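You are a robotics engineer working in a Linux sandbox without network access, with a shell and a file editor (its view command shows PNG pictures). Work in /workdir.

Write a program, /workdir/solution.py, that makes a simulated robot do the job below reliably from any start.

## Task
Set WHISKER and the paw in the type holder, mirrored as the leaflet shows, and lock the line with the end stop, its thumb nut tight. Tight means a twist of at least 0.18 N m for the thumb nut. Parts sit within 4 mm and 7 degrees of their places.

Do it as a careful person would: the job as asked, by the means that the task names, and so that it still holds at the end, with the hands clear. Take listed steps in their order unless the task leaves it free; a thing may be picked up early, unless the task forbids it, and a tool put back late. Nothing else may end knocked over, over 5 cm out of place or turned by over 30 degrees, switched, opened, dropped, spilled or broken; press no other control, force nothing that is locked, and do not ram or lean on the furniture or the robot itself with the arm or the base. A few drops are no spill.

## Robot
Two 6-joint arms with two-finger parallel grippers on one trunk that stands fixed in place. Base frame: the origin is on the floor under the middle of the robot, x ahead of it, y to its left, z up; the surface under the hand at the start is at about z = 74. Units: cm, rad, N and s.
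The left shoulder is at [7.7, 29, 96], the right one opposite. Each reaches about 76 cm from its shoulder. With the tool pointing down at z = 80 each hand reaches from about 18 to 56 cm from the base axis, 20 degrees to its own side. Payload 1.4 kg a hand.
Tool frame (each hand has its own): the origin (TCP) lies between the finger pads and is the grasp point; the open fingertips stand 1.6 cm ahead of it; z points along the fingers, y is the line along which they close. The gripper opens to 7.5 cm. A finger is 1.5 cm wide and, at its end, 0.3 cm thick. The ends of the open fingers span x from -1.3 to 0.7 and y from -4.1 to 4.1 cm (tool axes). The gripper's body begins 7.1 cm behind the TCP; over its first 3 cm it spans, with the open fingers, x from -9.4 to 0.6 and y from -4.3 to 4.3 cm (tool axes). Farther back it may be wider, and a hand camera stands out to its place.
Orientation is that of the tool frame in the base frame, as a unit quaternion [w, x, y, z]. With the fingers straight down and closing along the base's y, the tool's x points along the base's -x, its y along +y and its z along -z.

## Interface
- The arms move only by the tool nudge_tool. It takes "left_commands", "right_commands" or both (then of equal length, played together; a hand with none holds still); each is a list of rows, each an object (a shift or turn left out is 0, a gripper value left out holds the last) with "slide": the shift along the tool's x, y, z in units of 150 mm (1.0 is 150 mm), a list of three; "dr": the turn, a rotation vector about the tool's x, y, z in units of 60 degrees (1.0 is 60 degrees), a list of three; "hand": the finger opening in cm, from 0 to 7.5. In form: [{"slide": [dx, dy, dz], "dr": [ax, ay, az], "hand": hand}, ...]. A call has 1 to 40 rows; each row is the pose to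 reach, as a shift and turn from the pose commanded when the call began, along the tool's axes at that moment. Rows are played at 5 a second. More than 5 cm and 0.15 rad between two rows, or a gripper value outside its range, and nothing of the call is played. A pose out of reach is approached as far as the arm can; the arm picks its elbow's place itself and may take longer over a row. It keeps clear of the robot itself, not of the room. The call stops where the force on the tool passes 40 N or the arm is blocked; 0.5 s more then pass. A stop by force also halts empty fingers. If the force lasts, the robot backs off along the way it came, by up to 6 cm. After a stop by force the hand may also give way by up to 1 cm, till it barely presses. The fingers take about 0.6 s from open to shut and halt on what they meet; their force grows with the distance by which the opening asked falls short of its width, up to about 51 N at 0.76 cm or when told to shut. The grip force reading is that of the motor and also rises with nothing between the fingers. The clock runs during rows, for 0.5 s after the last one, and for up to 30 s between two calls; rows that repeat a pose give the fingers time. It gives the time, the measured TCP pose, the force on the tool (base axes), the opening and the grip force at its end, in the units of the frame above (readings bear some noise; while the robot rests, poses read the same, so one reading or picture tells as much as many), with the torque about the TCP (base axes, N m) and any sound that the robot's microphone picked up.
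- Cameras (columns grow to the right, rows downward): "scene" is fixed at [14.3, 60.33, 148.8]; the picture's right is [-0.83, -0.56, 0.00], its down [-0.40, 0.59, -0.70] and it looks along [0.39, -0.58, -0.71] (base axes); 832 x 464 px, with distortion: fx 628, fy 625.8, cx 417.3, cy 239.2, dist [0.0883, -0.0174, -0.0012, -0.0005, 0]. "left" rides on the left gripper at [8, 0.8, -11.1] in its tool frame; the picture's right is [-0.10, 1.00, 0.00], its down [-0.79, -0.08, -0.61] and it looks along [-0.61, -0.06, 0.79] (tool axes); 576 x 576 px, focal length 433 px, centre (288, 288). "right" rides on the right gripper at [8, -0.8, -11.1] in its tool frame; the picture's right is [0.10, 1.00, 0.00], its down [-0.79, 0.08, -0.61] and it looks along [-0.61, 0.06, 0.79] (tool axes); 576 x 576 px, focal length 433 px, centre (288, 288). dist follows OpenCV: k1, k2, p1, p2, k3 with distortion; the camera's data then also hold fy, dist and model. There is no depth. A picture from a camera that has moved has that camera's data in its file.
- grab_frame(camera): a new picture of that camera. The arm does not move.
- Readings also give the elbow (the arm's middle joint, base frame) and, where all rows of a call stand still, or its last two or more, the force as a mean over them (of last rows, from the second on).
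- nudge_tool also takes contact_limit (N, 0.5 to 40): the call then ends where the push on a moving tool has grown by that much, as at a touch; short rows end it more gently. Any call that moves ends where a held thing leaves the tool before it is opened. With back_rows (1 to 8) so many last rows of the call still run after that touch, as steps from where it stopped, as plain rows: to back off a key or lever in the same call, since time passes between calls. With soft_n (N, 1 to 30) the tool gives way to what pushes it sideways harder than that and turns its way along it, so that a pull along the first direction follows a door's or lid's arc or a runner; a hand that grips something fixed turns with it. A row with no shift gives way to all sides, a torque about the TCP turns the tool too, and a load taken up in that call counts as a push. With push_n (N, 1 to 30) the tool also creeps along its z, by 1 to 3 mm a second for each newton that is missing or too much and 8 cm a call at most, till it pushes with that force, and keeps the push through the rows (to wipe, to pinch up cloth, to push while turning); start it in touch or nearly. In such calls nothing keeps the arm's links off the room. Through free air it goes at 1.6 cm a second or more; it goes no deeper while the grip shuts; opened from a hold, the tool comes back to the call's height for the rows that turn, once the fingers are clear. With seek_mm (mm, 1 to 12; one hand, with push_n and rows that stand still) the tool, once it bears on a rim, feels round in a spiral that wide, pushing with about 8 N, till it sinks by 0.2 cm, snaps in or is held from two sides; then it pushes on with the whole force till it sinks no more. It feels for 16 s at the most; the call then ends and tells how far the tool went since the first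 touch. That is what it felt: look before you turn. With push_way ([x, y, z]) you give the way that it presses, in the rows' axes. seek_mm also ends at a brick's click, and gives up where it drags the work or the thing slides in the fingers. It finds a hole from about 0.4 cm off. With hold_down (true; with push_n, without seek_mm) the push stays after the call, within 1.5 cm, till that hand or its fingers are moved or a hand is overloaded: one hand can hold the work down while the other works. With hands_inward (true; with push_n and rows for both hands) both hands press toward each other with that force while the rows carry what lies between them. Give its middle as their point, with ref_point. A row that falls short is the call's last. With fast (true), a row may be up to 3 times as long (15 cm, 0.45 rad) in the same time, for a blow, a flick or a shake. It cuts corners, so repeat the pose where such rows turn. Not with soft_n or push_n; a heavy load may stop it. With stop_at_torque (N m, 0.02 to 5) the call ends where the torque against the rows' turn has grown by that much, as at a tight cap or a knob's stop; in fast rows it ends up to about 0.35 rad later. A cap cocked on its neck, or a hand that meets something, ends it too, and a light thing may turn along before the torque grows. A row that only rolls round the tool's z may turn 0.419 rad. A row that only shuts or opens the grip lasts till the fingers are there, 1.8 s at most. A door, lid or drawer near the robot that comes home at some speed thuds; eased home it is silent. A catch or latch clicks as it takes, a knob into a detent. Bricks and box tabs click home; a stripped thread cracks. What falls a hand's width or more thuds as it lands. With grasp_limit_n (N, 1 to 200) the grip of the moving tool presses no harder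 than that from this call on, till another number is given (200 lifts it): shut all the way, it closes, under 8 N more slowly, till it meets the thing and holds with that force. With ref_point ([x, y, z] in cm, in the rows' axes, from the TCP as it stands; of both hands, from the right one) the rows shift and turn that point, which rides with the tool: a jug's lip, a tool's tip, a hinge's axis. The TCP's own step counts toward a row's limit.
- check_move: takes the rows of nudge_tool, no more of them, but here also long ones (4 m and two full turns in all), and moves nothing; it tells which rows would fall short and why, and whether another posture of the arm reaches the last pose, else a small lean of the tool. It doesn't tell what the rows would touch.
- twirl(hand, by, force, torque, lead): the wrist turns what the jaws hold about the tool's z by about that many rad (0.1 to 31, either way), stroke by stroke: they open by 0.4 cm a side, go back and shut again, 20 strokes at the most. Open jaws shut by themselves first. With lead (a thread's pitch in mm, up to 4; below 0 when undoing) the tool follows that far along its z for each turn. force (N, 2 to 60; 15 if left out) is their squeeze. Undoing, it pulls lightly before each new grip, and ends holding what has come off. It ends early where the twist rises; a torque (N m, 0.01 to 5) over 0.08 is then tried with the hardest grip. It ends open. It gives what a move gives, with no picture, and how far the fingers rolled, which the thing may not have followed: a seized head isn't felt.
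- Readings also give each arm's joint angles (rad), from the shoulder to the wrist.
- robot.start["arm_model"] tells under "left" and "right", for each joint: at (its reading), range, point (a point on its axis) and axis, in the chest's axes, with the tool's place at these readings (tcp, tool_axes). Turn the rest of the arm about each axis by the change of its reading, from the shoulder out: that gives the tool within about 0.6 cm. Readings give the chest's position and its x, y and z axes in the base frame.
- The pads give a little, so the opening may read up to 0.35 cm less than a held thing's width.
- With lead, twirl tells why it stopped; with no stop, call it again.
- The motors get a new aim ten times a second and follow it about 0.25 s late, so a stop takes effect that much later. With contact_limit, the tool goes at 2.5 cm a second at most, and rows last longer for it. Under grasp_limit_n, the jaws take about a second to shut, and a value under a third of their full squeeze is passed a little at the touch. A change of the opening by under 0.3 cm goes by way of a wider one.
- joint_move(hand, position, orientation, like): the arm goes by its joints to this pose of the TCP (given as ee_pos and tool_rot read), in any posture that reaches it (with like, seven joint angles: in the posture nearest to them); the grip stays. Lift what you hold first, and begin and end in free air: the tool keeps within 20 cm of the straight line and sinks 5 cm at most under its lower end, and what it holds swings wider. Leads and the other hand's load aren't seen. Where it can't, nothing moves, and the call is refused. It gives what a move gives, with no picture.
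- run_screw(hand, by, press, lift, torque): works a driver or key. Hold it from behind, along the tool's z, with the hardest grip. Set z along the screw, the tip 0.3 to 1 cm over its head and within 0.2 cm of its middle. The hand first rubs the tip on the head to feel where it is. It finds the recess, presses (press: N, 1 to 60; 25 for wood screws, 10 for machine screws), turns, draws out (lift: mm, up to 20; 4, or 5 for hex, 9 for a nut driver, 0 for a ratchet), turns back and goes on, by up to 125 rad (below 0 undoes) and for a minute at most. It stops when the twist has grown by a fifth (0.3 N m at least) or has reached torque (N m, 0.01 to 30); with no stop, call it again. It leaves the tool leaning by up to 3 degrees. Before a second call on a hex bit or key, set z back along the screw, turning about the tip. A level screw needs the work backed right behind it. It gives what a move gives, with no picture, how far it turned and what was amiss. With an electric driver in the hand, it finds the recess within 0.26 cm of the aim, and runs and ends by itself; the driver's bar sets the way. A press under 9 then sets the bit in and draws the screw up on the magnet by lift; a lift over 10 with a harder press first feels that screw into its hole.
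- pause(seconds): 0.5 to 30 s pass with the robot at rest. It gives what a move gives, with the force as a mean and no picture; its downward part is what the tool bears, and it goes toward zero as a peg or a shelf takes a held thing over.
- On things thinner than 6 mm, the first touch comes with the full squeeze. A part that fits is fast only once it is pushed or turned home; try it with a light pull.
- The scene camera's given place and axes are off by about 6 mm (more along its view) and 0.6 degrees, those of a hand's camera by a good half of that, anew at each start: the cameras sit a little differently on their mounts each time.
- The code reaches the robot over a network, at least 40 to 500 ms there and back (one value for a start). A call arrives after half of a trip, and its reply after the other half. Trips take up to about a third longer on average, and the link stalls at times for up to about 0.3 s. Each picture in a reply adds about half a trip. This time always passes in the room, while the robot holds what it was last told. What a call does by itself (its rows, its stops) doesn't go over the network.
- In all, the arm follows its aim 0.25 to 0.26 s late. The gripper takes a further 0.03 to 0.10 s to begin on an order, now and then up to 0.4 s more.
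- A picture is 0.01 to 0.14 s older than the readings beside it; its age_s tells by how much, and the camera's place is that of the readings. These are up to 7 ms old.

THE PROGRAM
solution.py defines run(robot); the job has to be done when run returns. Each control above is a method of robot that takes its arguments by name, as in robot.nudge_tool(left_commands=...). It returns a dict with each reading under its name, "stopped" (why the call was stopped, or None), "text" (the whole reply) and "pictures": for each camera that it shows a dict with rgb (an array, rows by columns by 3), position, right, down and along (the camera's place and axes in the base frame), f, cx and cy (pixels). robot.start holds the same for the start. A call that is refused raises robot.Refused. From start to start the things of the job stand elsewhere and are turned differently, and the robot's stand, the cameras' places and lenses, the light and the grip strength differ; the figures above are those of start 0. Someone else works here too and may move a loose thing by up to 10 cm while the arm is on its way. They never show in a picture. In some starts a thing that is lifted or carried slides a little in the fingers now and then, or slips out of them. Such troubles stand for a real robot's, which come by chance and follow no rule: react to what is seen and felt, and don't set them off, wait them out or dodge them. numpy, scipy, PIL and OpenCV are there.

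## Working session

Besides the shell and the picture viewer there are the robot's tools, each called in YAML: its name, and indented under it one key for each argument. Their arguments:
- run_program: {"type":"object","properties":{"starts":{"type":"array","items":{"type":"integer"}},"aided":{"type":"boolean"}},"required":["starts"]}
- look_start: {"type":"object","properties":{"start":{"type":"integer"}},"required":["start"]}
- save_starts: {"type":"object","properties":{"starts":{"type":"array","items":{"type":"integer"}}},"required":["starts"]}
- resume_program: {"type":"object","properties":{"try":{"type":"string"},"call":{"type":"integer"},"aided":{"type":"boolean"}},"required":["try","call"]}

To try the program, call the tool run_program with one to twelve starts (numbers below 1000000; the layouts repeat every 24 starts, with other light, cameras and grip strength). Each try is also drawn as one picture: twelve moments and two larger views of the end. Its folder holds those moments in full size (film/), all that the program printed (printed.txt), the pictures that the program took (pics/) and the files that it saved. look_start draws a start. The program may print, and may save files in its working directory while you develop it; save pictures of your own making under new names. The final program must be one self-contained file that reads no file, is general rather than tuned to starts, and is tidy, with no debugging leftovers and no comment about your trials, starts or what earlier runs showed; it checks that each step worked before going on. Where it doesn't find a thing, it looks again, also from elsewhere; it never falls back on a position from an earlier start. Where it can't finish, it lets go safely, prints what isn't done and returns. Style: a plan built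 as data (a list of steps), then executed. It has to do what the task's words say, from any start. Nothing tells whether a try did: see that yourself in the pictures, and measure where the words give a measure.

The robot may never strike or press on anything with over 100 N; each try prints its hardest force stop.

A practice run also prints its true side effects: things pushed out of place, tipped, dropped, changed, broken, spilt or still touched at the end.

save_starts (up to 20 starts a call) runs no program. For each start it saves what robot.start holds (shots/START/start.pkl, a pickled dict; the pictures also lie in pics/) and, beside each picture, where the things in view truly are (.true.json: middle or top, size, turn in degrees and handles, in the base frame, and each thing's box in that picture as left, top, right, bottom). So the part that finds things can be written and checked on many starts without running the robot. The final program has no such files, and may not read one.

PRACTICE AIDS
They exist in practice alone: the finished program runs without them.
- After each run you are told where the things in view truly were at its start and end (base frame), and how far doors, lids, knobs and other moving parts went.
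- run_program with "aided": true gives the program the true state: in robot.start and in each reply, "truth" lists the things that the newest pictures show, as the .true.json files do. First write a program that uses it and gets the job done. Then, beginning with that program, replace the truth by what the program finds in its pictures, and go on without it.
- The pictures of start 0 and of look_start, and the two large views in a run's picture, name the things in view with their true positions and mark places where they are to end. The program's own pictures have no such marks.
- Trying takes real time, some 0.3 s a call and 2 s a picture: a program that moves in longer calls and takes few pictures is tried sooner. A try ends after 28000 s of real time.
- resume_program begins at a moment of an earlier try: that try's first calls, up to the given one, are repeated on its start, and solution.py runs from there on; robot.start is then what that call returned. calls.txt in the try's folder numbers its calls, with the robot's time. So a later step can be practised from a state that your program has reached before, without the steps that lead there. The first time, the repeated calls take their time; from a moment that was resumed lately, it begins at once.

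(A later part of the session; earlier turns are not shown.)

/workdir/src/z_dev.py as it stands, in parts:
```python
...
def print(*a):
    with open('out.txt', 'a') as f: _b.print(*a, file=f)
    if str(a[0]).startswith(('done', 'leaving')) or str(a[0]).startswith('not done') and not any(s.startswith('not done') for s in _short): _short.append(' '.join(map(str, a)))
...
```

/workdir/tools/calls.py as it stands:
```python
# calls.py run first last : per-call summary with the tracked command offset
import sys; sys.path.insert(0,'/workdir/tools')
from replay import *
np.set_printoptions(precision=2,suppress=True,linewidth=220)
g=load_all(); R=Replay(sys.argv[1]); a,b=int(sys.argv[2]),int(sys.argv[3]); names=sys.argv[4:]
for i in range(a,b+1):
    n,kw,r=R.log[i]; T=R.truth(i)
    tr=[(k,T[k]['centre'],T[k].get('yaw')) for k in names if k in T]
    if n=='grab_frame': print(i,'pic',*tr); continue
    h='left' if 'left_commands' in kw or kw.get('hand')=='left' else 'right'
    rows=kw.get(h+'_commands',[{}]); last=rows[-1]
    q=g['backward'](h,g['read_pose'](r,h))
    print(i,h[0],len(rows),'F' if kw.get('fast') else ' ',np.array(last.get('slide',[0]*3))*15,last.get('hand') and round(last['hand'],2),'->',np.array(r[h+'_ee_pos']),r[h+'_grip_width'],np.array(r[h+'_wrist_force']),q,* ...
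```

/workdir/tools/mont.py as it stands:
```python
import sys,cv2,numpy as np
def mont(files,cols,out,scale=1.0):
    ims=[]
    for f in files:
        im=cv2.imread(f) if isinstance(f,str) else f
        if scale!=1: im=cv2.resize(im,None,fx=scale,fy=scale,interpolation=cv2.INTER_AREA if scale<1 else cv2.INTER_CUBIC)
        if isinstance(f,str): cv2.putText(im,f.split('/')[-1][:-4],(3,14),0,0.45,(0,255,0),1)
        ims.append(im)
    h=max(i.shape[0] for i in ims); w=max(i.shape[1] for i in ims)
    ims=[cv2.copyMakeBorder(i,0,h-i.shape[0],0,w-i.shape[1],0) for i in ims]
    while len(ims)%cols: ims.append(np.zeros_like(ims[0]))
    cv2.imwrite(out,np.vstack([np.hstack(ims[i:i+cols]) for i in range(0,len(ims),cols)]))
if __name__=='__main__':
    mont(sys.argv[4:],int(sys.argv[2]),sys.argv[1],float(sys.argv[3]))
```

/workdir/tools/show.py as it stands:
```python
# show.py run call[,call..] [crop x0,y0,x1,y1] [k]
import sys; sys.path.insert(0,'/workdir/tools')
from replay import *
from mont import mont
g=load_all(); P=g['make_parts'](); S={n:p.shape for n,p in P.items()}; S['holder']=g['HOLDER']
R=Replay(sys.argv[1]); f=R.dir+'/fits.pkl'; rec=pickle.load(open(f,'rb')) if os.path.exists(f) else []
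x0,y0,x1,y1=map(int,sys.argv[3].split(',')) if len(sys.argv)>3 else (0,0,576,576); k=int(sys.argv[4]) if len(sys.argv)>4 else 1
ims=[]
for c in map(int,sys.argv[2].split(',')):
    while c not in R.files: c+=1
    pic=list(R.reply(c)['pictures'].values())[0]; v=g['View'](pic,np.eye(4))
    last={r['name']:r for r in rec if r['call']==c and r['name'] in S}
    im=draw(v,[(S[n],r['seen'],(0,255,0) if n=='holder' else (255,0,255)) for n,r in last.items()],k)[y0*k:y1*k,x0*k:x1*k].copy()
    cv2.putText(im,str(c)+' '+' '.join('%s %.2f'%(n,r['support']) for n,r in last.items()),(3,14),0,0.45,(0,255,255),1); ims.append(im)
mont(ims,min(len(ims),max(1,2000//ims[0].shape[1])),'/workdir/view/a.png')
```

```bash
cd /workdir; awk '/^@4[5-9][0-9] /,0' runs/041_start72/out.txt | cut -c1-200 | head -60; python3 tools/show.py 041_start72 482,484,490
```

```text
@459 fetch thumb nut t=938
route thumb nut 0.0 n 0 left tilt 0 skew 0 q 0 [32.15  8.99] True
  near thumb nut 0.83 1.00 [-0.38  0.24 -0.02] 0.0 z 73.98
  near thumb nut 0.88 1.00 [ 0.08 -0.06  0.  ] 0.0 z 73.99
  down [0.16 0.1  0.11] q2 1.88
  down [0.1  0.05 0.01] q2 1.87
   hold 0.91 0.63 [ 0.14 -0.04 -0.11] 0.3
   hold 0.91 0.63 [ 0.04 -0.01 -0.06] 0.3 | holder 0.67 3.8 [0. 0. 0.] | at [-0.48  0.33  4.29] [ 0.6  0.1 -0.9] 
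   hold 0.88 0.62 [-0.05 -0.01  0.04] 0.5 | holder 0.72 2.7 [0.27 0.12 0.12] | at [-0.28  0.12  2.78] [-0.3  0.3  0.2] 
   hold 0.89 0.62 [-0.11  0.01  0.11] 1.1 | holder 0.75 2.8 [ 0.05 -0.02 -0.01] | at [ 0.01 -0.32  2.11] [-0.7  0.7  0.1] 
   hold 0.87 0.62 [-0.09  0.01  0.1 ] 0.9 | holder 0.79 2.9 [-0.4   0.01 -0.03] | at [ 0.41 -0.23  1.98] [-0.6 -0.5 -0.3] 
   hold 0.90 0.62 [-0.07  0.    0.07] 0.7 | holder 0.76 2.8 [-0.13 -0.01 -0.01] | at [ 0.08 -0.18  1.94] [-0.5 -0.2 -0.1] 
   hold 0.94 0.62 [-0.06  0.    0.07] 0.6 | holder 0.69 4.4 [ 0.04 -0.37  0.57] | at [-0.06  0.18  0.85] [ 2.4 -0.4 -0.1] 
   hold 0.89 0.62 [-0.05  0.    0.05] 0.5 | holder 0.67 4.2 [ 0.09 -0.07  0.02] | at [-0.17  0.36  0.88] [ 1.2 -0.3 -0.1] 
  SET thumb nut 0.33 0.62 [-0.95  0.15 -0.05] [ 0.1  -0.15 -0.  ] 
put the thumb nut on the stud: the thumb nut doesn't show where it was let go
SETBACK
@490 put the thumb nut on the stud t=996
@496 fetch thumb nut t=1003
  on holder thumb nut 0.44 [3.36 0.14 1.17 0.01 0.   1.66]
   fallen [('0.25', 90), ('0.23', 90), ('0.22', 90), ('0.22', 90), ('0.22', 90)]
   fallen [('0.27', 85), ('0.27', 86), ('0.26', 98), ('0.25', 85), ('0.25', 85)]
  study thumb nut [50.95 27.7  74.  ] 3 0.25 ('lean 90', array([50.9 , 27.11, 76.24]))
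   fallen [('0.22', 90), ('0.21', 90), ('0.17', 90), ('0.16', 90), ('0.16', 90)]
   fallen [('0.26', 90), ('0.26', 105), ('0.25', 104), ('0.24', 78), ('0.23', 77)]
  study thumb nut [53.8  26.05 74.  ] 3 0.26 ('lean 90', array([53.55, 26.44, 75.07]))
   fallen [('0.12', 90), ('0.12', 90), ('0.12', 90), ('0.12', 90), ('0.08', 90)]
   fallen [('0.22', 119), ('0.22', 119), ('0.22', 119), ('0.22', 119), ('0.16', 61)]
  study thumb nut [27.55  9.55 74.  ] 3 0.22 ('lean 119', array([27.47, 10.68, 75.01]))
   fallen [('0.18', 90), ('0.18', 90), ('0.17', 0), ('0.17', 90), ('0.17', 90)]
   fallen [('0.17', 166), ('0.17', 166), ('0.17', 166), ('0.17', 166), ('0.12', 0)]
  study thumb nut [58.6  38.95 74.  ] 3 0.18 ('lean 90', array([58.3 , 39.32, 74.91]))
   fallen [('0.20', 90), ('0.20', 90), ('0.19', 90), ('0.19', 90), ('0.18', 90)]
   fallen [('0.25', 48), ('0.25', 48), ('0.25', 48), ('0.25', 48), ('0.19', 128)]
  study thumb nut [50.95 30.1  74.  ] 3 0.25 ('lean 48', array([50.17, 30.3 , 75.33]))
  on holder thumb nut 0.46 [ 3.49  0.15  1.17  0.01 -0.    1.66]
put the thumb nut on the stud: the thumb nut wasn't found
SETBACK
@574 put the thumb nut on the stud t=1311
@580 fetch thumb nut t=1319
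  on holder thumb nut 0.46 [3.29 0.14 1.17 0.01 0.   1.66]
   fallen [('0.25', 90), ('0.25', 90), ('0.24', 90), ('0.22', 90), ('0.21', 90)]
   fallen [('0.31', 94), ('0.28', 86), ('0.26', 86), ('0.26', 86), ('0.23', 90)]
  study thumb nut [50.95 27.7  74.  ] 3 0.31 ('lean 94', array([50.8 , 27.07, 76.49]))
   fallen [('0.22', 90), ('0.18', 90), ('0.18', 90), ('0.18', 90), ('0.18', 90)]
   fallen [('0.30', 105), ('0.30', 105), ('0.29', 79), ('0.28', 79), ('0.28', 105)]
  study thumb nut [53.95 26.05 74.  ] 3 0.30 ('lean 105', array([53.7 , 26.75, 75.14]))
   fallen [('0.18', 90), ('0.18', 90), ('0.17', 90), ('0.17', 0), ('0.16', 0)]
   fallen [('0.19', 90), ('0.18', 77), ('0.18', 77), ('0.18', 77), ('0.16', 170)]
  study thumb nut [58.75 38.65 74.  ] 3 0.18 ('lean 90', array([58.35, 39.19, 74.93]))
   fallen [('0.19', 90), ('0.19', 90), ('0.18', 90), ('0.18', 90), ('0.18', 90)]
   fallen [('0.24', 48), ('0.24', 48), ('0.24', 48), ('0.23', 48), ('0.18', 128)]
  study thumb nut [50.95 30.1  74.  ] 3 0.24 ('lean 48', array([50.13, 30.42, 75.4 ]))
  on holder thumb nut 0.56 [ 3.47  0.15  1.16  0.01 -0.01  1.66]
put the thumb nut on the stud: the thumb nut wasn't found
SETBACK
@652 put the thumb nut on the stud t=1582
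@658 fetch thumb nut t=1590
  on holder thumb nut 0.43 [-2.75  0.11  1.18  0.01 -0.    1.66]
   fallen [('0.25', 90), ('0.23', 90), ('0.23', 90), ('0.22', 90), ('0.21', 90)]
```

View /workdir/view/a.png

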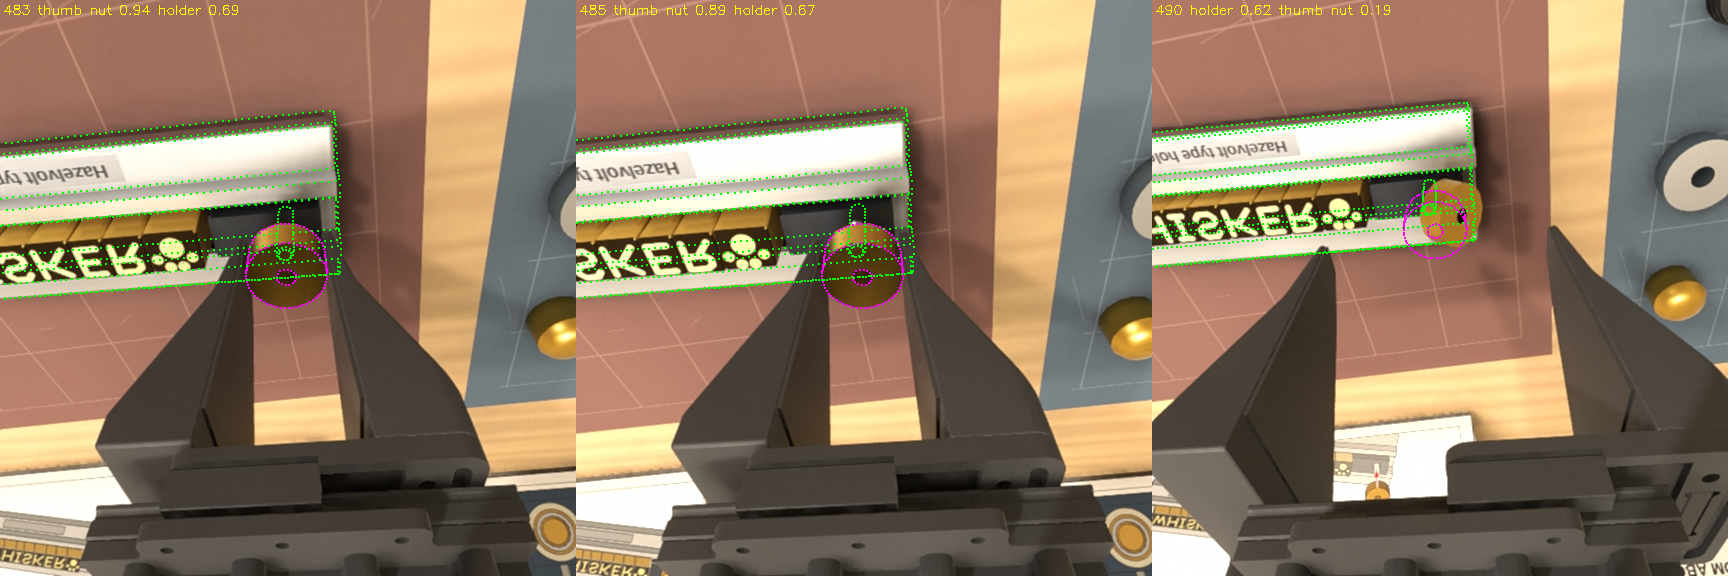

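```bash
cd /workdir && python3 tools/calls.py 041_start72 470 490 | cut -c1-150; python3 tools/show.py 041_start72 471,473,476,478,481,483,485,490 130,90,420,330 2; python3 - <<'E'
from PIL import Image
im=Image.open('/workdir/view/a.png'); print(im.size)
E
```

```text
470 l 2   [-0.13 -0.18 -4.37] None -> [32.22  8.63 80.9 ] 2.62 [ 0.   1.3 -2.9] [ 0.69  0.54  1.83  0.72  1.53 -0.18] 
471 pic
472 l 10   [ 1.49 24.65 -1.16] None -> [50.31 26.05 82.61] 2.62 [-10.    1.7  -0.6] [0.08 0.89 1.14 1.03 1.54 0.  ] 
473 pic
474 l 10 F [ 0.03 -0.04  0.56] None -> [50.24 25.6  81.19] 2.62 [ 3.6 -0.5  0.1] [0.08 0.92 1.15 1.01 1.54 0.03] 
475 pic
476 l 9 F [-0.03 -0.22  0.87] None -> [49.86 25.36 80.41] 2.62 [-2.1 -0.4 -0.8] [0.09 0.92 1.19 0.98 1.54 0.03] 
477 pic
478 l 9 F [-0.1   0.04  0.09] None -> [49.95 25.33 80.3 ] 2.62 [-4.1  0.1 -1.5] [0.09 0.92 1.19 0.97 1.53 0.02] 
479 pic
480 l 9 F [-0.05  0.35 -0.04] None -> [50.   25.72 80.25] 2.62 [-4.8  0.1 -2.5] [0.08 0.92 1.2  0.96 1.53 0.02] 
481 pic
482 l 14 F [0.06 0.14 1.52] None -> [50.12 25.79 79.77] 2.62 [-3.7  1.3  0.4] [0.08 0.91 1.22 0.92 1.54 0.02] 
483 pic
484 l 10 F [ 0.19 -0.09 -0.45] None -> [50.27 25.78 79.8 ] 2.62 [-3.8  0.4 -0.3] [0.08 0.94 1.17 0.97 1.54 0.03] 
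485 pic
486 l 1   [0. 0. 0.] 3.62 -> [50.31 25.8  79.81] 3.62 [-0.2 -0.2 -0.3] [0.08 0.95 1.16 0.97 1.54 0.03] 
487 l 2   [-0.34  0.07 -0.5 ] None -> [50.34 25.86 79.82] 3.62 [-0.5  0.2 -0.6] [0.08 0.95 1.16 0.98 1.54 0.03] 
488 l 11 F [-0.11  0.01 -1.82] None -> [50.36 25.85 81.8 ] 3.62 [ 1.8  0.1 -0.2] [0.08 0.92 1.13 1.04 1.54 0.03] 
489 l 2   [-0.2  -0.12 -3.64] 7.5 -> [50.02 25.87 83.73] 7.51 [-0.5 -0.2 -3.2] [0.08 0.91 1.08 1.12 1.54 0.03] 
490 pic
(1740, 1440)
```

View /workdir/view/a.png

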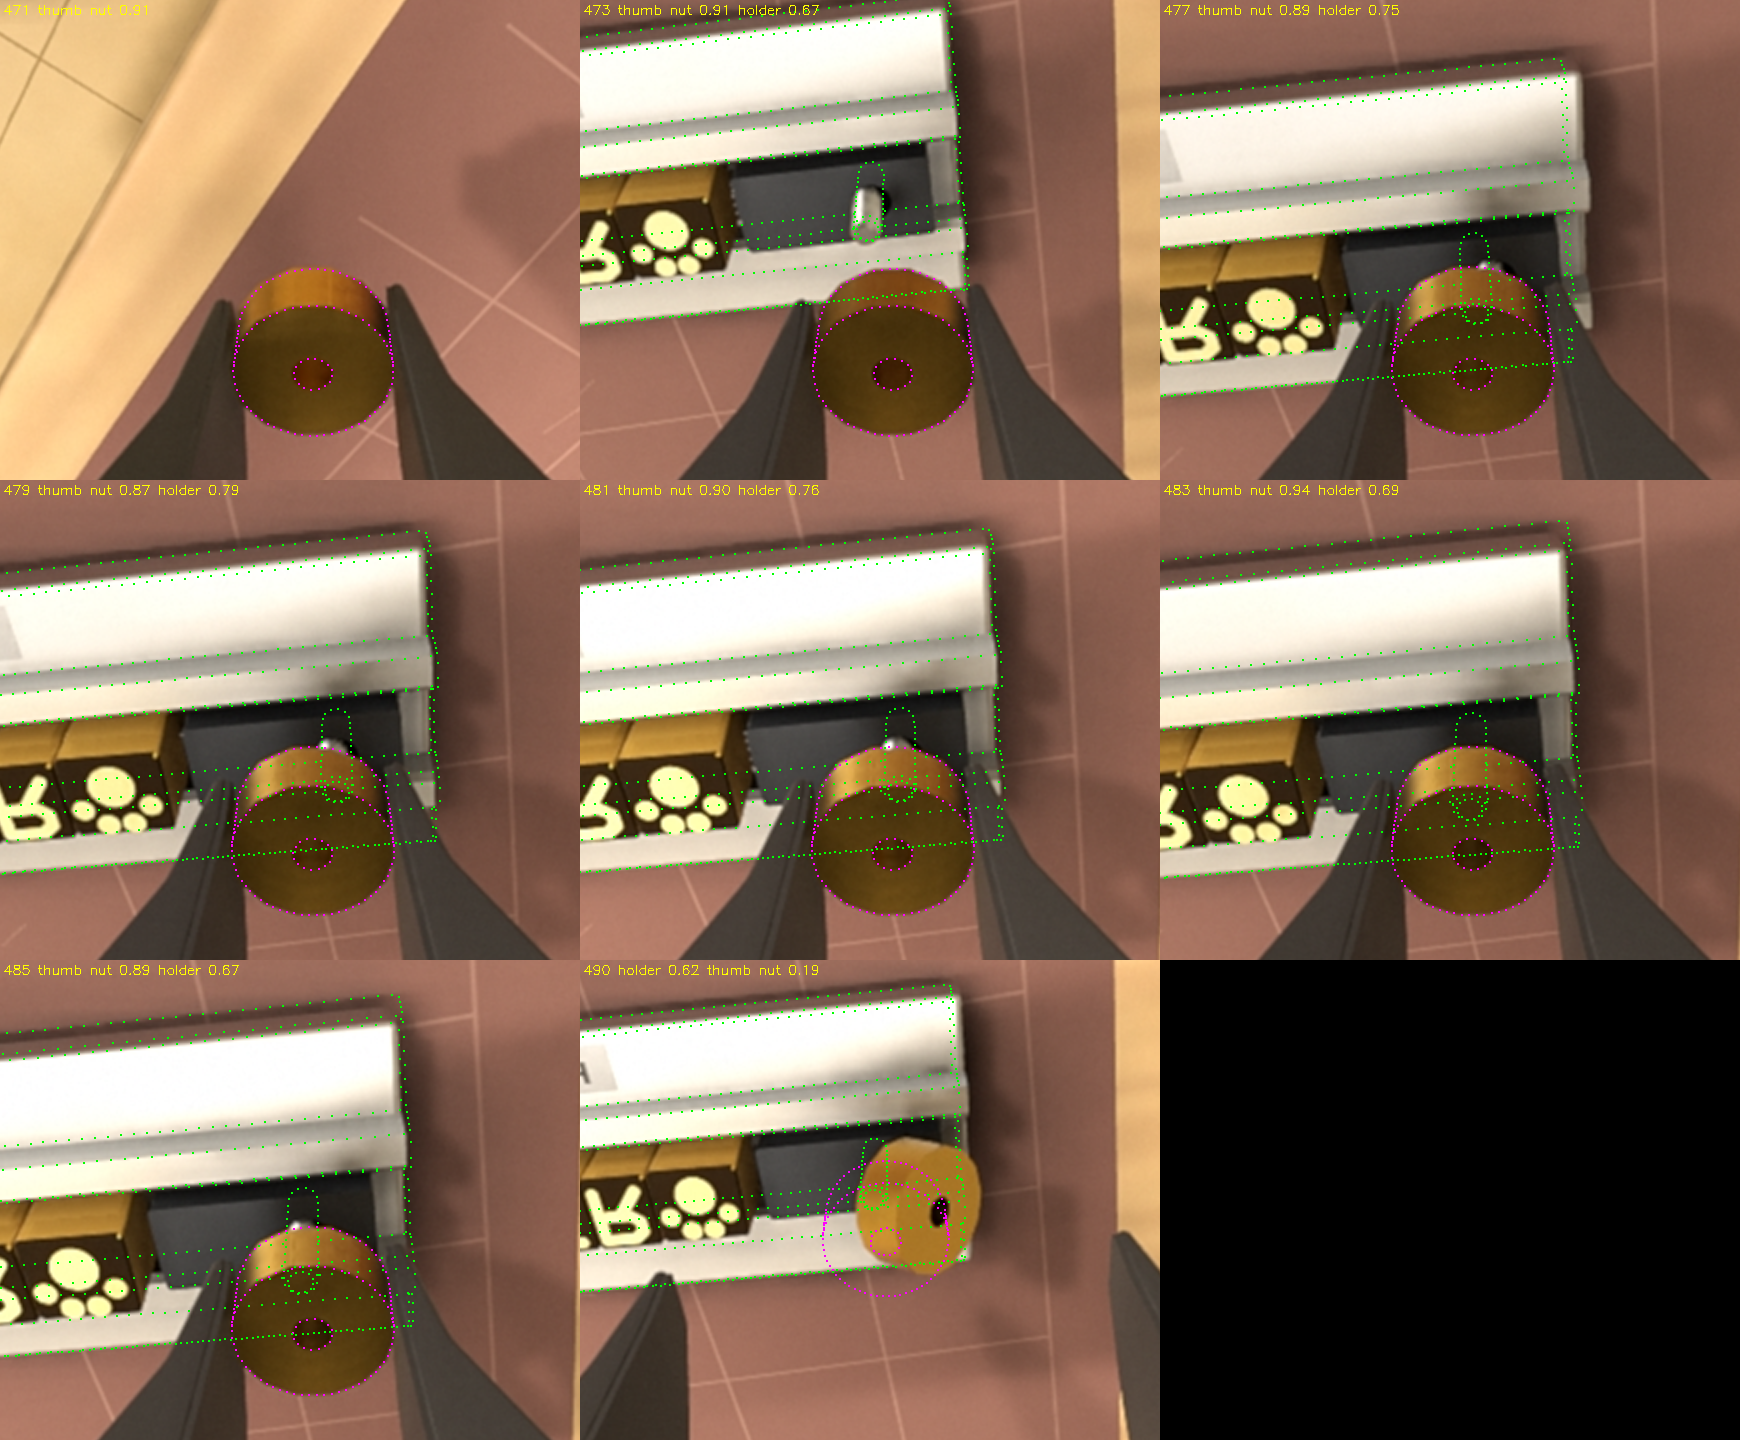

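```bash
cd /workdir && wc -l src/*.py && cat src/a_base.py src/b_things.py src/c_view.py
```

```text
   172 src/a_base.py
   118 src/b_things.py
   202 src/c_view.py
   288 src/d_arm.py
   274 src/e_find.py
   315 src/f_bench.py
   269 src/g_plan.py
   247 src/h_hold.py
    44 src/i_tow.py
    95 src/j_nut.py
   178 src/k_job.py
    84 src/z_dev.py
  2286 total
"""Set a line of brass type in the type holder and lock it with the end stop and the thumb nut.

Units: cm, rad, N and s. Poses are 4 x 4 matrices. The frame of a thing lies in the middle of its
underside; in the holder and in a type, x points to the closed end and y to the top of the letters.
"""
import collections
import copy
import itertools
from dataclasses import dataclass
from functools import cached_property

import cv2
import numpy as np
from scipy import ndimage
from scipy.spatial import ConvexHull
from scipy.spatial.transform import Rotation

TABLE = 74.0
DEG = np.pi / 180
HANDS = ("left", "right")


# ---------------------------------------------------------------------------------- geometry

def turn(x=0.0, y=0.0, z=0.0):
    """The pose that is turned by this rotation vector."""
    pose = np.eye(4)
    pose[:3, :3] = cv2.Rodrigues(np.array([x, y, z], float))[0]
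    return pose


def shift(x=0.0, y=0.0, z=0.0):
    pose = np.eye(4)
    pose[:3, 3] = x, y, z
    return pose


def inverse(pose):
    out = np.eye(4)
    out[:3, :3] = pose[:3, :3].T
    out[:3, 3] = -pose[:3, :3].T @ pose[:3, 3]
    return out


def carry(pose, points):
    return np.asarray(points, float) @ pose[:3, :3].T + pose[:3, 3]


def from_vector(v):
    return shift(*v[:3]) @ turn(*v[3:])


def to_vector(pose):
    return np.r_[pose[:3, 3], Rotation.from_matrix(pose[:3, :3]).as_rotvec()]


def offset(pose, place):
    """The shift and turn from the place to the pose, along the axes in which both are given."""
    return np.r_[pose[:3, 3] - place[:3, 3], to_vector(pose @ inverse(place))[3:]]


def flat(x, y, yaw, z=TABLE):
    return shift(x, y, z) @ turn(z=yaw)


def pointing(heading, tilt):
    """The fingers point down, tilted toward the heading; the hand's camera looks toward it, too."""
    return turn(z=heading) @ turn(y=np.pi - tilt)


def yaw_of(pose):
    return np.arctan2(pose[1, 0] - pose[0, 1], pose[0, 0] + pose[1, 1])


def lean_of(pose):
    return np.arccos(np.clip(pose[2, 2], -1, 1))


def levelled(pose, z=TABLE):
    return flat(pose[0, 3], pose[1, 3], yaw_of(pose), z)


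def settled(pose):
    """The pose with the axis that is nearly plumb, if there is one, made so."""
    k = np.abs(pose[2, :3]).argmax()
    fix = np.cross(pose[:3, k] * np.sign(pose[2, k]), [0, 0, 1])
    return pose if np.linalg.norm(fix) > 0.17 else pose @ turn(*fix @ pose[:3, :3])


def apart(a, b):
    """The level distance between two poses."""
    return np.hypot(*(a[:2, 3] - b[:2, 3]))


def wrap(angle):
    return (angle + np.pi) % (2 * np.pi) - np.pi


def box(xs, ys, zs):
    return np.array(list(itertools.product(xs, ys, zs)), float)


def ring(radius, z, x=0.0, sides=16):
    a = np.linspace(0, 2 * np.pi, sides + 1)
    return np.c_[x + radius * np.cos(a), radius * np.sin(a), np.full(sides + 1, z)]


CUBE = [turn(*vector).round() for vector in Rotation.create_group("O").as_rotvec()]


class Shape:
    """A union of convex solids and drawn lines, held as points along its edges."""

    def __init__(self, solids, lines=(), spacing=0.12):
        self.planes, self.corners = [], np.vstack([*solids, *lines])
        edges = []
        for points in solids:
            hull = ConvexHull(points)
            self.planes.append(np.unique(hull.equations.round(6), axis=0))
            normals = hull.equations[:, :3]
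            for i, (face, others) in enumerate(zip(hull.simplices, hull.neighbors)):
                for k, j in enumerate(others):
                    if j > i and normals[i] @ normals[j] < 0.9999:
                        edges.append((*points[np.delete(face, k)], normals[i], normals[j]))
        up = np.array([0.0, 0.0, 1.0])
        for line in lines:
            edges += [(a, b, up, -up) for a, b in zip(line, line[1:])]
        samples = []
        for a, b, n1, n2 in edges:
            length = np.linalg.norm(b - a)
            count = max(1, round(length / spacing))
            samples += [(a + (b - a) * (k + 0.5) / count, (b - a) / length, n1, n2) for k in range(count)]
        self.points, self.tangents, self.n1, self.n2 = map(np.array, zip(*samples))
        self.sharp = np.sum(self.n1 * self.n2, 1) < 0.82
        self.middle = (self.corners.min(0) + self.corners.max(0)) / 2

    def joined(self, other, pose):
        """This shape with the bulk of another one that has this pose in it. The edges stay its own."""
        both = copy.copy(self)
        both.planes = self.planes + [planes @ inverse(pose) for planes in other.planes]
        return both

    def along_x(self):
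        """This shape with only those edges that run along its x."""
        part, keep = copy.copy(self), np.abs(self.tangents[:, 0]) > 0.999
        for name in ("points", "tangents", "n1", "n2", "sharp"):
            setattr(part, name, getattr(self, name)[keep])
        return part

    def distance(self, points):
        """About how far the nearest of these points is from the shape (all in its own frame)."""
        return min((points @ planes[:, :3].T + planes[:, 3]).max(1).min() for planes in self.planes)

    def hides(self, points, eye):
        """Which of the points this shape hides from the eye (all in its own frame)."""
        hidden = np.zeros(len(points), bool)
        for planes in self.planes:
            start = points @ planes[:, :3].T + planes[:, 3] + 0.015
            rate = (eye - points) @ planes[:, :3].T
            t = -start / np.where(np.abs(rate) < 1e-9, 1e-9, rate)
            enter = np.where(rate < 0, t, 0).max(1)
            leave = np.where(rate >= 0, t, 1).min(1)
            hidden |= np.maximum(enter, 0) < leave
        return hidden

    def seen_from(self, eye):
        """The indices of the edge points that show as an edge from there."""
        front1 = np.sum(self.n1 * (eye - self.points), 1) > 0
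        front2 = np.sum(self.n2 * (eye - self.points), 1) > 0
        index = np.flatnonzero(np.where(self.sharp, front1 | front2, front1 ^ front2))
        return index[~self.hides(self.points[index], eye)]



# ---------------------------------------------------------------------------------- the things

PLATE, RAIL_TOP, CLOSED_END, STUD_X, STUD_TOP = 1.2, 2.2, 8.29, -7.61, 4.0
DEPTH, FACE, RELIEF, BEVEL = 1.8, 2.1, 2.3, 0.014
THREAD, PITCH, BOSS = 0.6, 0.1, 0.8
RAIL = np.array([(x, y, z) for x in (-9.7, 9.7)
                 for y, z in ((0.95, PLATE), (1.72, PLATE), (1.72, RAIL_TOP), (1.1, RAIL_TOP), (0.95, 2.0))])
HOLDER = Shape([np.vstack([box((-9.7, 9.7), (-3.4, 3.4), (0, 1.11)), box((-9.61, 9.61), (-3.31, 3.31), (PLATE,))]),
                RAIL, RAIL * [1, -1, 1], box((CLOSED_END, 9.7), (-0.95, 0.95), (PLATE, 2.16)),
                np.vstack([ring(r, z, STUD_X, 12) for r, z in ((0.3, PLATE), (0.3, 3.93), (0.23, STUD_TOP))])],
               spacing=0.25)

# Flat strips along the holder, as y and z, and how dark the print on the first one is every 0.05 cm.
STRIPS = ((-2.55, PLATE), (2.55, PLATE), (-1.4, RAIL_TOP), (1.4, RAIL_TOP))
PRINT = np.array(list("0" * 157 + "16951014961144347510234320045433311573024434310364223631473048610000159411244"
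                      "4431167312552145433310000068400352134212441145113531367203543331135200" + "0" * 57), float)

# Each type's width and the strokes of its mirrored face; a stroke of one point carries its radius.
H = 0.595
FACES = {
    "W": (2.2, [[(-0.83, H), (-0.42, -H), (0, 0.34), (0.42, -H), (0.83, H)]]),
    "H": (1.7, [[(-0.58, H), (-0.58, -H)], [(0.58, H), (0.58, -H)], [(-0.58, 0), (0.58, 0)]]),
    "I": (1.1, [[(-0.27, H), (0.27, H)], [(-0.27, -H), (0.27, -H)], [(0, H), (0, -H)]]),
    "S": (1.4, [[(-0.43, 0.39), (-0.23, H), (0.23, H), (0.43, 0.39), (0.43, 0.21), (0.23, 0.03),
                 (-0.23, -0.03), (-0.43, -0.21), (-0.43, -0.39), (-0.23, -H), (0.23, -H), (0.43, -0.39)]]),
    "K": (1.6, [[(0.53, H), (0.53, -H)], [(0.53, -0.15), (-0.49, H)], [(0.16, 0.11), (-0.53, -H)]]),
    "E": (1.3, [[(-0.38, H), (0.38, H), (0.38, -H), (-0.38, -H)], [(0.38, 0), (-0.23, 0)]]),
    "R": (1.5, [[(0.48, -H), (0.48, H), (-0.21, H), (-0.43, 0.43), (-0.43, 0.17), (-0.21, 0), (0.48, 0)],
                [(0, 0), (-0.48, -H)]]),
    "paw": (2.0, [(0, -0.32, 0.46), (0.255, 0.56, 0.23), (-0.255, 0.56, 0.23), (0.675, 0.17, 0.23),
                  (-0.675, 0.17, 0.23)]),
}


@dataclass(eq=False)
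class Part:
    """A loose part. size is that of its body, place its pose in the holder, alike the number of turns about z
    in which it looks the same (0: any) and hole its hole's x and radius. pose is where it was last seen."""
    name: str
    size: np.ndarray
    shape: Shape
    place: np.ndarray
    alike: int = 1
    glyph: np.ndarray = None
    hole: tuple = None
    pose: np.ndarray = None
    lost: np.ndarray = None

    @property
    def fallen(self):
        return self.pose is not None and lean_of(self.pose) > 0.1

    def floor(self, pose):
        """The height of its lowest point in this pose."""
        return (self.shape.corners @ pose[2, :3]).min() + pose[2, 3]

    def resting(self, rotation):
        """Its pose when it is turned like this and rests over the origin."""
        pose = rotation @ shift(*-self.shape.middle)
        return shift(z=-self.floor(pose)) @ pose

    def lose(self, pose):
        """It is no longer where it was thought to be."""
        self.pose, self.lost = None, np.r_[pose[:2, 3], TABLE]

    @cached_property
    def sides(self):
        """Its flat sides, each as its normal, points on it and how bright these are, from 0 to 1."""
        sides = []
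        for axis, sign in itertools.product(range(3) if self.alike else [2], (1, -1)):
            spans = [[sign * half] if k == axis else np.arange(0.15 - half, half - 0.14, 0.1)
                     for k, half in enumerate(self.size / 2)]
            points = box(*spans) + [0, 0, self.size[2] / 2]
            points = points if self.alike else points[np.hypot(*points[:, :2].T) < 1.2]
            bright = np.ones(len(points))
            if axis == 2 and self.hole is not None:
                bright = 1.0 * (np.hypot(points[:, 0] - self.hole[0], points[:, 1]) > self.hole[1])
            elif axis == 2 and sign == 1:
                points[:, 2] = RELIEF - 0.05
                bright = self.glyph[tuple(np.rint(200 + 100 * points[:, 1::-1].T).astype(int))]
            sides.append((sign * np.eye(3)[axis], points, bright))
        return sides


def glyph_picture(strokes):
    """The face's relief on a grid of 0.01 cm whose middle is at 200, 200."""
    picture = np.zeros((401, 401), np.uint8)
    for stroke in strokes:
        if isinstance(stroke, tuple):
            x, y, radius = (round(100 * v) for v in stroke)
            cv2.circle(picture, (200 + x, 200 + y), radius, 1, -1)
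        else:
            cv2.polylines(picture, [np.rint(200 + 100 * np.array(stroke)).astype(np.int32)], False, 1, 28)
    return picture


def make_parts():
    parts, end = {}, CLOSED_END
    for name, (width, strokes) in FACES.items():
        glyph = glyph_picture(strokes)
        lines = []
        for contour in cv2.findContours(glyph, cv2.RETR_LIST, cv2.CHAIN_APPROX_NONE)[0]:
            line = (cv2.approxPolyDP(contour, 1.5, True)[:, 0] - 200) / 100
            lines.append(np.c_[np.vstack([line, line[0]]), np.full(len(line) + 1, RELIEF)])
        shape = Shape([box((-1, 1), (-1, 1), (0, 1)) * [width / 2 - BEVEL, DEPTH / 2 - BEVEL, FACE]], lines)
        parts[name] = Part(name, np.array([width, DEPTH, FACE]), shape, shift(end - width / 2, 0, PLATE),
                           2 if name in "HIS" else 1, cv2.GaussianBlur(np.float32(glyph), (0, 0), 6))
        end -= width
    stop = Shape([box((-2.1, 2.1), (-DEPTH / 2, DEPTH / 2), (0, 1.4))], [ring(0.42, z, -0.8) for z in (0, 1.4)])
    parts["end stop"] = Part("end stop", np.array([4.2, DEPTH, 1.4]), stop, shift(STUD_X + 0.8, 0, PLATE),
                             hole=(-0.8, 0.42))
    nut = Shape([np.vstack([ring(1.345, z, sides=32) for z in (0.4, 1.6)]), np.vstack([ring(BOSS, z) for z in (0, 0.4)])],
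                [ring(0.33, z) for z in (0, 1.6)])
    parts["thumb nut"] = Part("thumb nut", np.array([2.6, 2.6, 1.6]), nut, shift(STUD_X, 0, PLATE + 1.4), 0,
                              hole=(0.0, 0.33))
    return parts

# ---------------------------------------------------------------------------------- pictures

@dataclass
class Fit:
    """Where a thing was found, the share of its edges that is in view and of those that the picture bears
    out, the covariance of what the picture alone tells (shift and turn about the shape's middle) and, of
    the holder, how well its ends and its label show."""
    pose: np.ndarray
    support: float = 0.0
    shown: float = 0.0
    cov: np.ndarray = None
    marks: float = 0.0

    @property
    def merit(self):
        return self.support + 0.04 * self.marks

    @property
    def sure(self):
        return self.support > 0.45 and self.marks > 2.5 - 2 * self.support and self.merit > 0.58 and self.shown > 0.15

    def follow(self, new, shape, drift):
        """Weigh this against a newer fit, the thing having drifted by about so much in between."""
        middle = shift(*shape.middle)
        change = to_vector(inverse(self.pose @ middle) @ new.pose @ middle)
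        prior = self.cov + np.diag(drift) ** 2
        weight = np.linalg.inv(prior + new.cov)
        if change @ weight @ change > 25:
            return new
        gain = prior @ weight
        pose = self.pose @ middle @ from_vector(gain @ change) @ inverse(middle)
        return Fit(pose, new.support, new.shown, prior - gain @ prior, new.marks)


class View:
    """An undistorted picture, the pose of its camera and the mask of what the own hand hides."""

    def __init__(self, picture, pose=None):
        rgb = picture["rgb"]
        self.matrix = np.array([[picture["f"], 0, picture["cx"] - 0.5],
                                [0, picture.get("fy", picture["f"]), picture["cy"] - 0.5], [0, 0, 1]])
        if picture.get("dist") is not None:
            rgb = cv2.undistort(rgb, self.matrix, np.asarray(picture["dist"], float))
        self.rgb = rgb.astype(np.float32)
        self.tone = cv2.GaussianBlur(np.log(self.rgb + 20), (0, 0), 0.6)
        self.pose = self.given_pose(picture) if pose is None else pose
        self.free = np.ones(rgb.shape[:2], np.uint8)

    @staticmethod
    def given_pose(picture):
        pose = shift(*picture["position"])
        u, _, v = np.linalg.svd(np.c_[picture["right"], picture["down"], picture["along"]])
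        pose[:3, :3] = u @ v
        return pose

    def pixels(self, points):
        p = carry(inverse(self.pose), points) @ self.matrix.T
        return p[..., :2] / np.maximum(p[..., 2:], 1e-3)

    def cover(self, points, margin=3):
        """Mask the convex solid with these corners."""
        outline = [cv2.convexHull(np.round(self.pixels(points)).astype(np.int32))]
        cv2.fillPoly(self.free, outline, 0)
        cv2.polylines(self.free, outline, True, 0, 2 * margin)

    @staticmethod
    def sample(image, pixels, mode=cv2.INTER_LINEAR):
        pixels = pixels.astype(np.float32)
        out = cv2.remap(image, pixels.reshape(len(pixels), -1, 2), None, mode)
        return out.reshape(pixels.shape[:-1] + image.shape[2:])

    def shows(self, pixels):
        return self.sample(self.free, pixels, cv2.INTER_NEAREST) > 0

    def plan(self, pose, xs, ys):
        """The colours on a grid in the x-y plane of the pose, and where they are valid."""
        x, y = np.meshgrid(xs, ys)
        pixels = self.pixels(carry(pose, np.dstack([x, y, np.zeros_like(x)])))
        return self.sample(self.rgb, pixels), self.shows(pixels)

    def edges(self, shape, pose, index):
        """Where these edge points are in the picture, and which way their edges run there."""
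        points = carry(pose, shape.points[index])
        pixels = self.pixels(points)
        along = self.pixels(points + 0.01 * shape.tangents[index] @ pose[:3, :3].T) - pixels
        return pixels, along / (np.linalg.norm(along, axis=1, keepdims=True) + 1e-9)

    @cached_property
    def edge_maps(self):
        """For eight directions: how clearly an edge runs that way near each pixel."""
        gx, gy = (cv2.Sobel(self.tone, -1, *d, scale=1 / 8) for d in ((1, 0), (0, 1)))
        contrast = np.array([np.linalg.norm(gy * np.cos(a) - gx * np.sin(a), axis=2)
                             for a in np.arange(8, dtype=np.float32) * np.pi / 8])
        strength = (contrast - np.roll(contrast, 4, axis=0)) / (contrast + 0.08) * self.free
        return np.pad(ndimage.gaussian_filter(strength, (0, 1.2, 1.2))[:, 1:-1, 1:-1], ((0, 0), (1, 1), (1, 1)))

    def slide(self, shape, pose, slides):
        """Shift the shape by each of the slides; gives how well its edges show at best, and its pose there."""
        index = shape.seen_from(carry(inverse(pose), self.pose[:3, 3]))[::2]
        along = self.edges(shape, pose, index)[1]
        at = np.rint(self.pixels(carry(pose, shape.points[index]) + slides[:, None])).astype(int)
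        at = np.clip(at, 0, np.array(self.free.shape[::-1]) - 1)
        ways = np.rint(np.arctan2(along[:, 1], along[:, 0]) * 8 / np.pi).astype(int) % 8
        scores = self.edge_maps[ways, at[..., 1], at[..., 0]].mean(1)
        return scores.max(), shift(*slides[scores.argmax()]) @ pose

    def scan(self, shape, poses, slides):
        """The best that sliding gives from any of these poses."""
        return max((self.slide(shape, pose, slides) for pose in poses), key=lambda result: result[0])[1]

    def edge_profiles(self, shape, pose, reach, others):
        """For the visible edge points: the picture's contrast at half pixels across each edge, and how
        far the point goes across it with a small shift and turn of the shape about its middle."""
        index = shape.seen_from(carry(inverse(pose), self.pose[:3, 3]))
        possible = len(index)
        points = carry(pose, shape.points[index])
        clear = self.shows(self.pixels(points)) if possible else np.zeros(0, bool)
        for other, place in others:
            back = inverse(place)
            clear &= ~other.hides(carry(back, points), carry(back, self.pose[:3, 3]))
        index, points = index[clear], points[clear]
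        if len(index) < 12:
            return None
        pixels, along = self.edges(shape, pose, index)
        across = along[:, ::-1] * [1, -1]
        slope = np.stack([np.sum((self.pixels(points + 0.01 * axis) - pixels) * across, 1) * 100
                          for axis in pose[:3, :3].T], 1)
        jacobian = np.c_[slope, np.cross(shape.points[index] - shape.middle, slope)]
        steps = np.arange(-2 * reach - 1, 2 * reach + 2) / 2
        line = pixels[:, None] + steps[:, None] * across[:, None]
        tone = sum(self.sample(self.tone, line + k * along[:, None]) for k in (-1.0, 0.0, 1.0)) / 3
        contrast = np.linalg.norm(tone[:, 2:] - tone[:, :-2], axis=2)
        valid = self.shows(line)
        contrast[~(valid[:, 2:] & valid[:, :-2])] = 0
        return contrast, jacobian, len(index) / possible

    def fit(self, shape, pose, spread, others=(), reach=8):
        """Lay the shape's edges on those of the picture. spread: how unsure the first guess is, as
        shifts along and turns about the shape's axes."""
        spread = np.asarray(spread, float)
        start = pose

        def moved(vector):
            return start @ shift(*shape.middle) @ from_vector(vector) @ shift(*-shape.middle)

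        vector = np.zeros(6)
        if reach > 2:
            found = self.edge_profiles(shape, pose, reach, others)
            if found is None:
                return Fit(pose)
            vector = self.search(*found[:2], spread, reach)
        for _ in range(3):
            found = self.edge_profiles(shape, moved(vector), 3, others)
            if found is None:
                return Fit(pose)
            contrast, jacobian, shown = found
            peaks, weights = self.peaks(contrast)
            change, rows = np.zeros(6), np.arange(len(peaks))
            for scale in (1.2, 0.9, 0.7, 0.6):
                misses = peaks - (jacobian @ change)[:, None]
                likely = weights / (1 + (misses / scale) ** 2) ** 2
                best = likely.argmax(1)
                weighted = jacobian.T * likely[rows, best]
                change = np.linalg.solve(weighted @ jacobian + np.diag(spread ** -2),
                                         weighted @ peaks[rows, best] - vector / spread ** 2)
            vector = vector + change
        hits = (np.abs(misses[rows, best]) < 0.9) * weights[rows, best]
        cov = np.linalg.inv(weighted @ jacobian / 6 + np.diag([0.1] * 3 + [10.0] * 3))
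        return Fit(moved(vector), float(hits.mean()), shown, cov)

    @staticmethod
    def search(contrast, jacobian, spread, reach):
        """Narrowing random searches for the small move that puts the most contrast under the edges."""
        rng = np.random.default_rng(0)
        keep = rng.permutation(len(contrast))[:250]
        contrast, jacobian = contrast[keep], jacobian[keep]
        strength = contrast / (contrast + 0.08)
        strength -= ndimage.gaussian_filter1d(strength, 8, axis=1, mode="nearest")
        tables = [np.pad(ndimage.gaussian_filter1d(strength, blur, axis=1), ((0, 0), (1, 1)))
                  for blur in (3.0, 2.5, 2.0, 1.5, 1.0, 0.7)]
        rows, results = np.arange(len(keep)), []
        for _ in range(1 + reach // 7):
            mean, cov = np.zeros(6), np.diag(spread ** 2)
            for table in tables:
                tries = rng.multivariate_normal(mean, cov, 1000)
                columns = np.clip(np.rint(2 * (tries @ jacobian.T + reach)).astype(int) + 1, 0, table.shape[1] - 1)
                score = table[rows, columns].mean(1) - 0.001 * np.sum((tries / spread) ** 2, 1)
                best = tries[np.argsort(-score)[:30]]
                mean, cov = best[:8].mean(0), 1.3 * np.cov(best.T) + np.diag((0.02 * spread) ** 2)
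            results.append((score.max(), mean))
        return max(results, key=lambda result: result[0])[1]

    @staticmethod
    def peaks(contrast):
        """The offsets in pixels and the weights of the contrast's maxima; elsewhere the weight is 0."""
        a, b, c = contrast[:, :-2], contrast[:, 1:-1], contrast[:, 2:]
        top = (b > a) & (b >= c) & (a > 0) & (c > 0)
        fine = np.where(top, 0.5 * (a - c) / np.minimum(a - 2 * b + c, -1e-9), 0)
        offsets = (np.arange(b.shape[1]) - (b.shape[1] - 1) / 2 + fine) / 2
        return offsets, top * b ** 2 / (b ** 2 + 0.04 ** 2)
```

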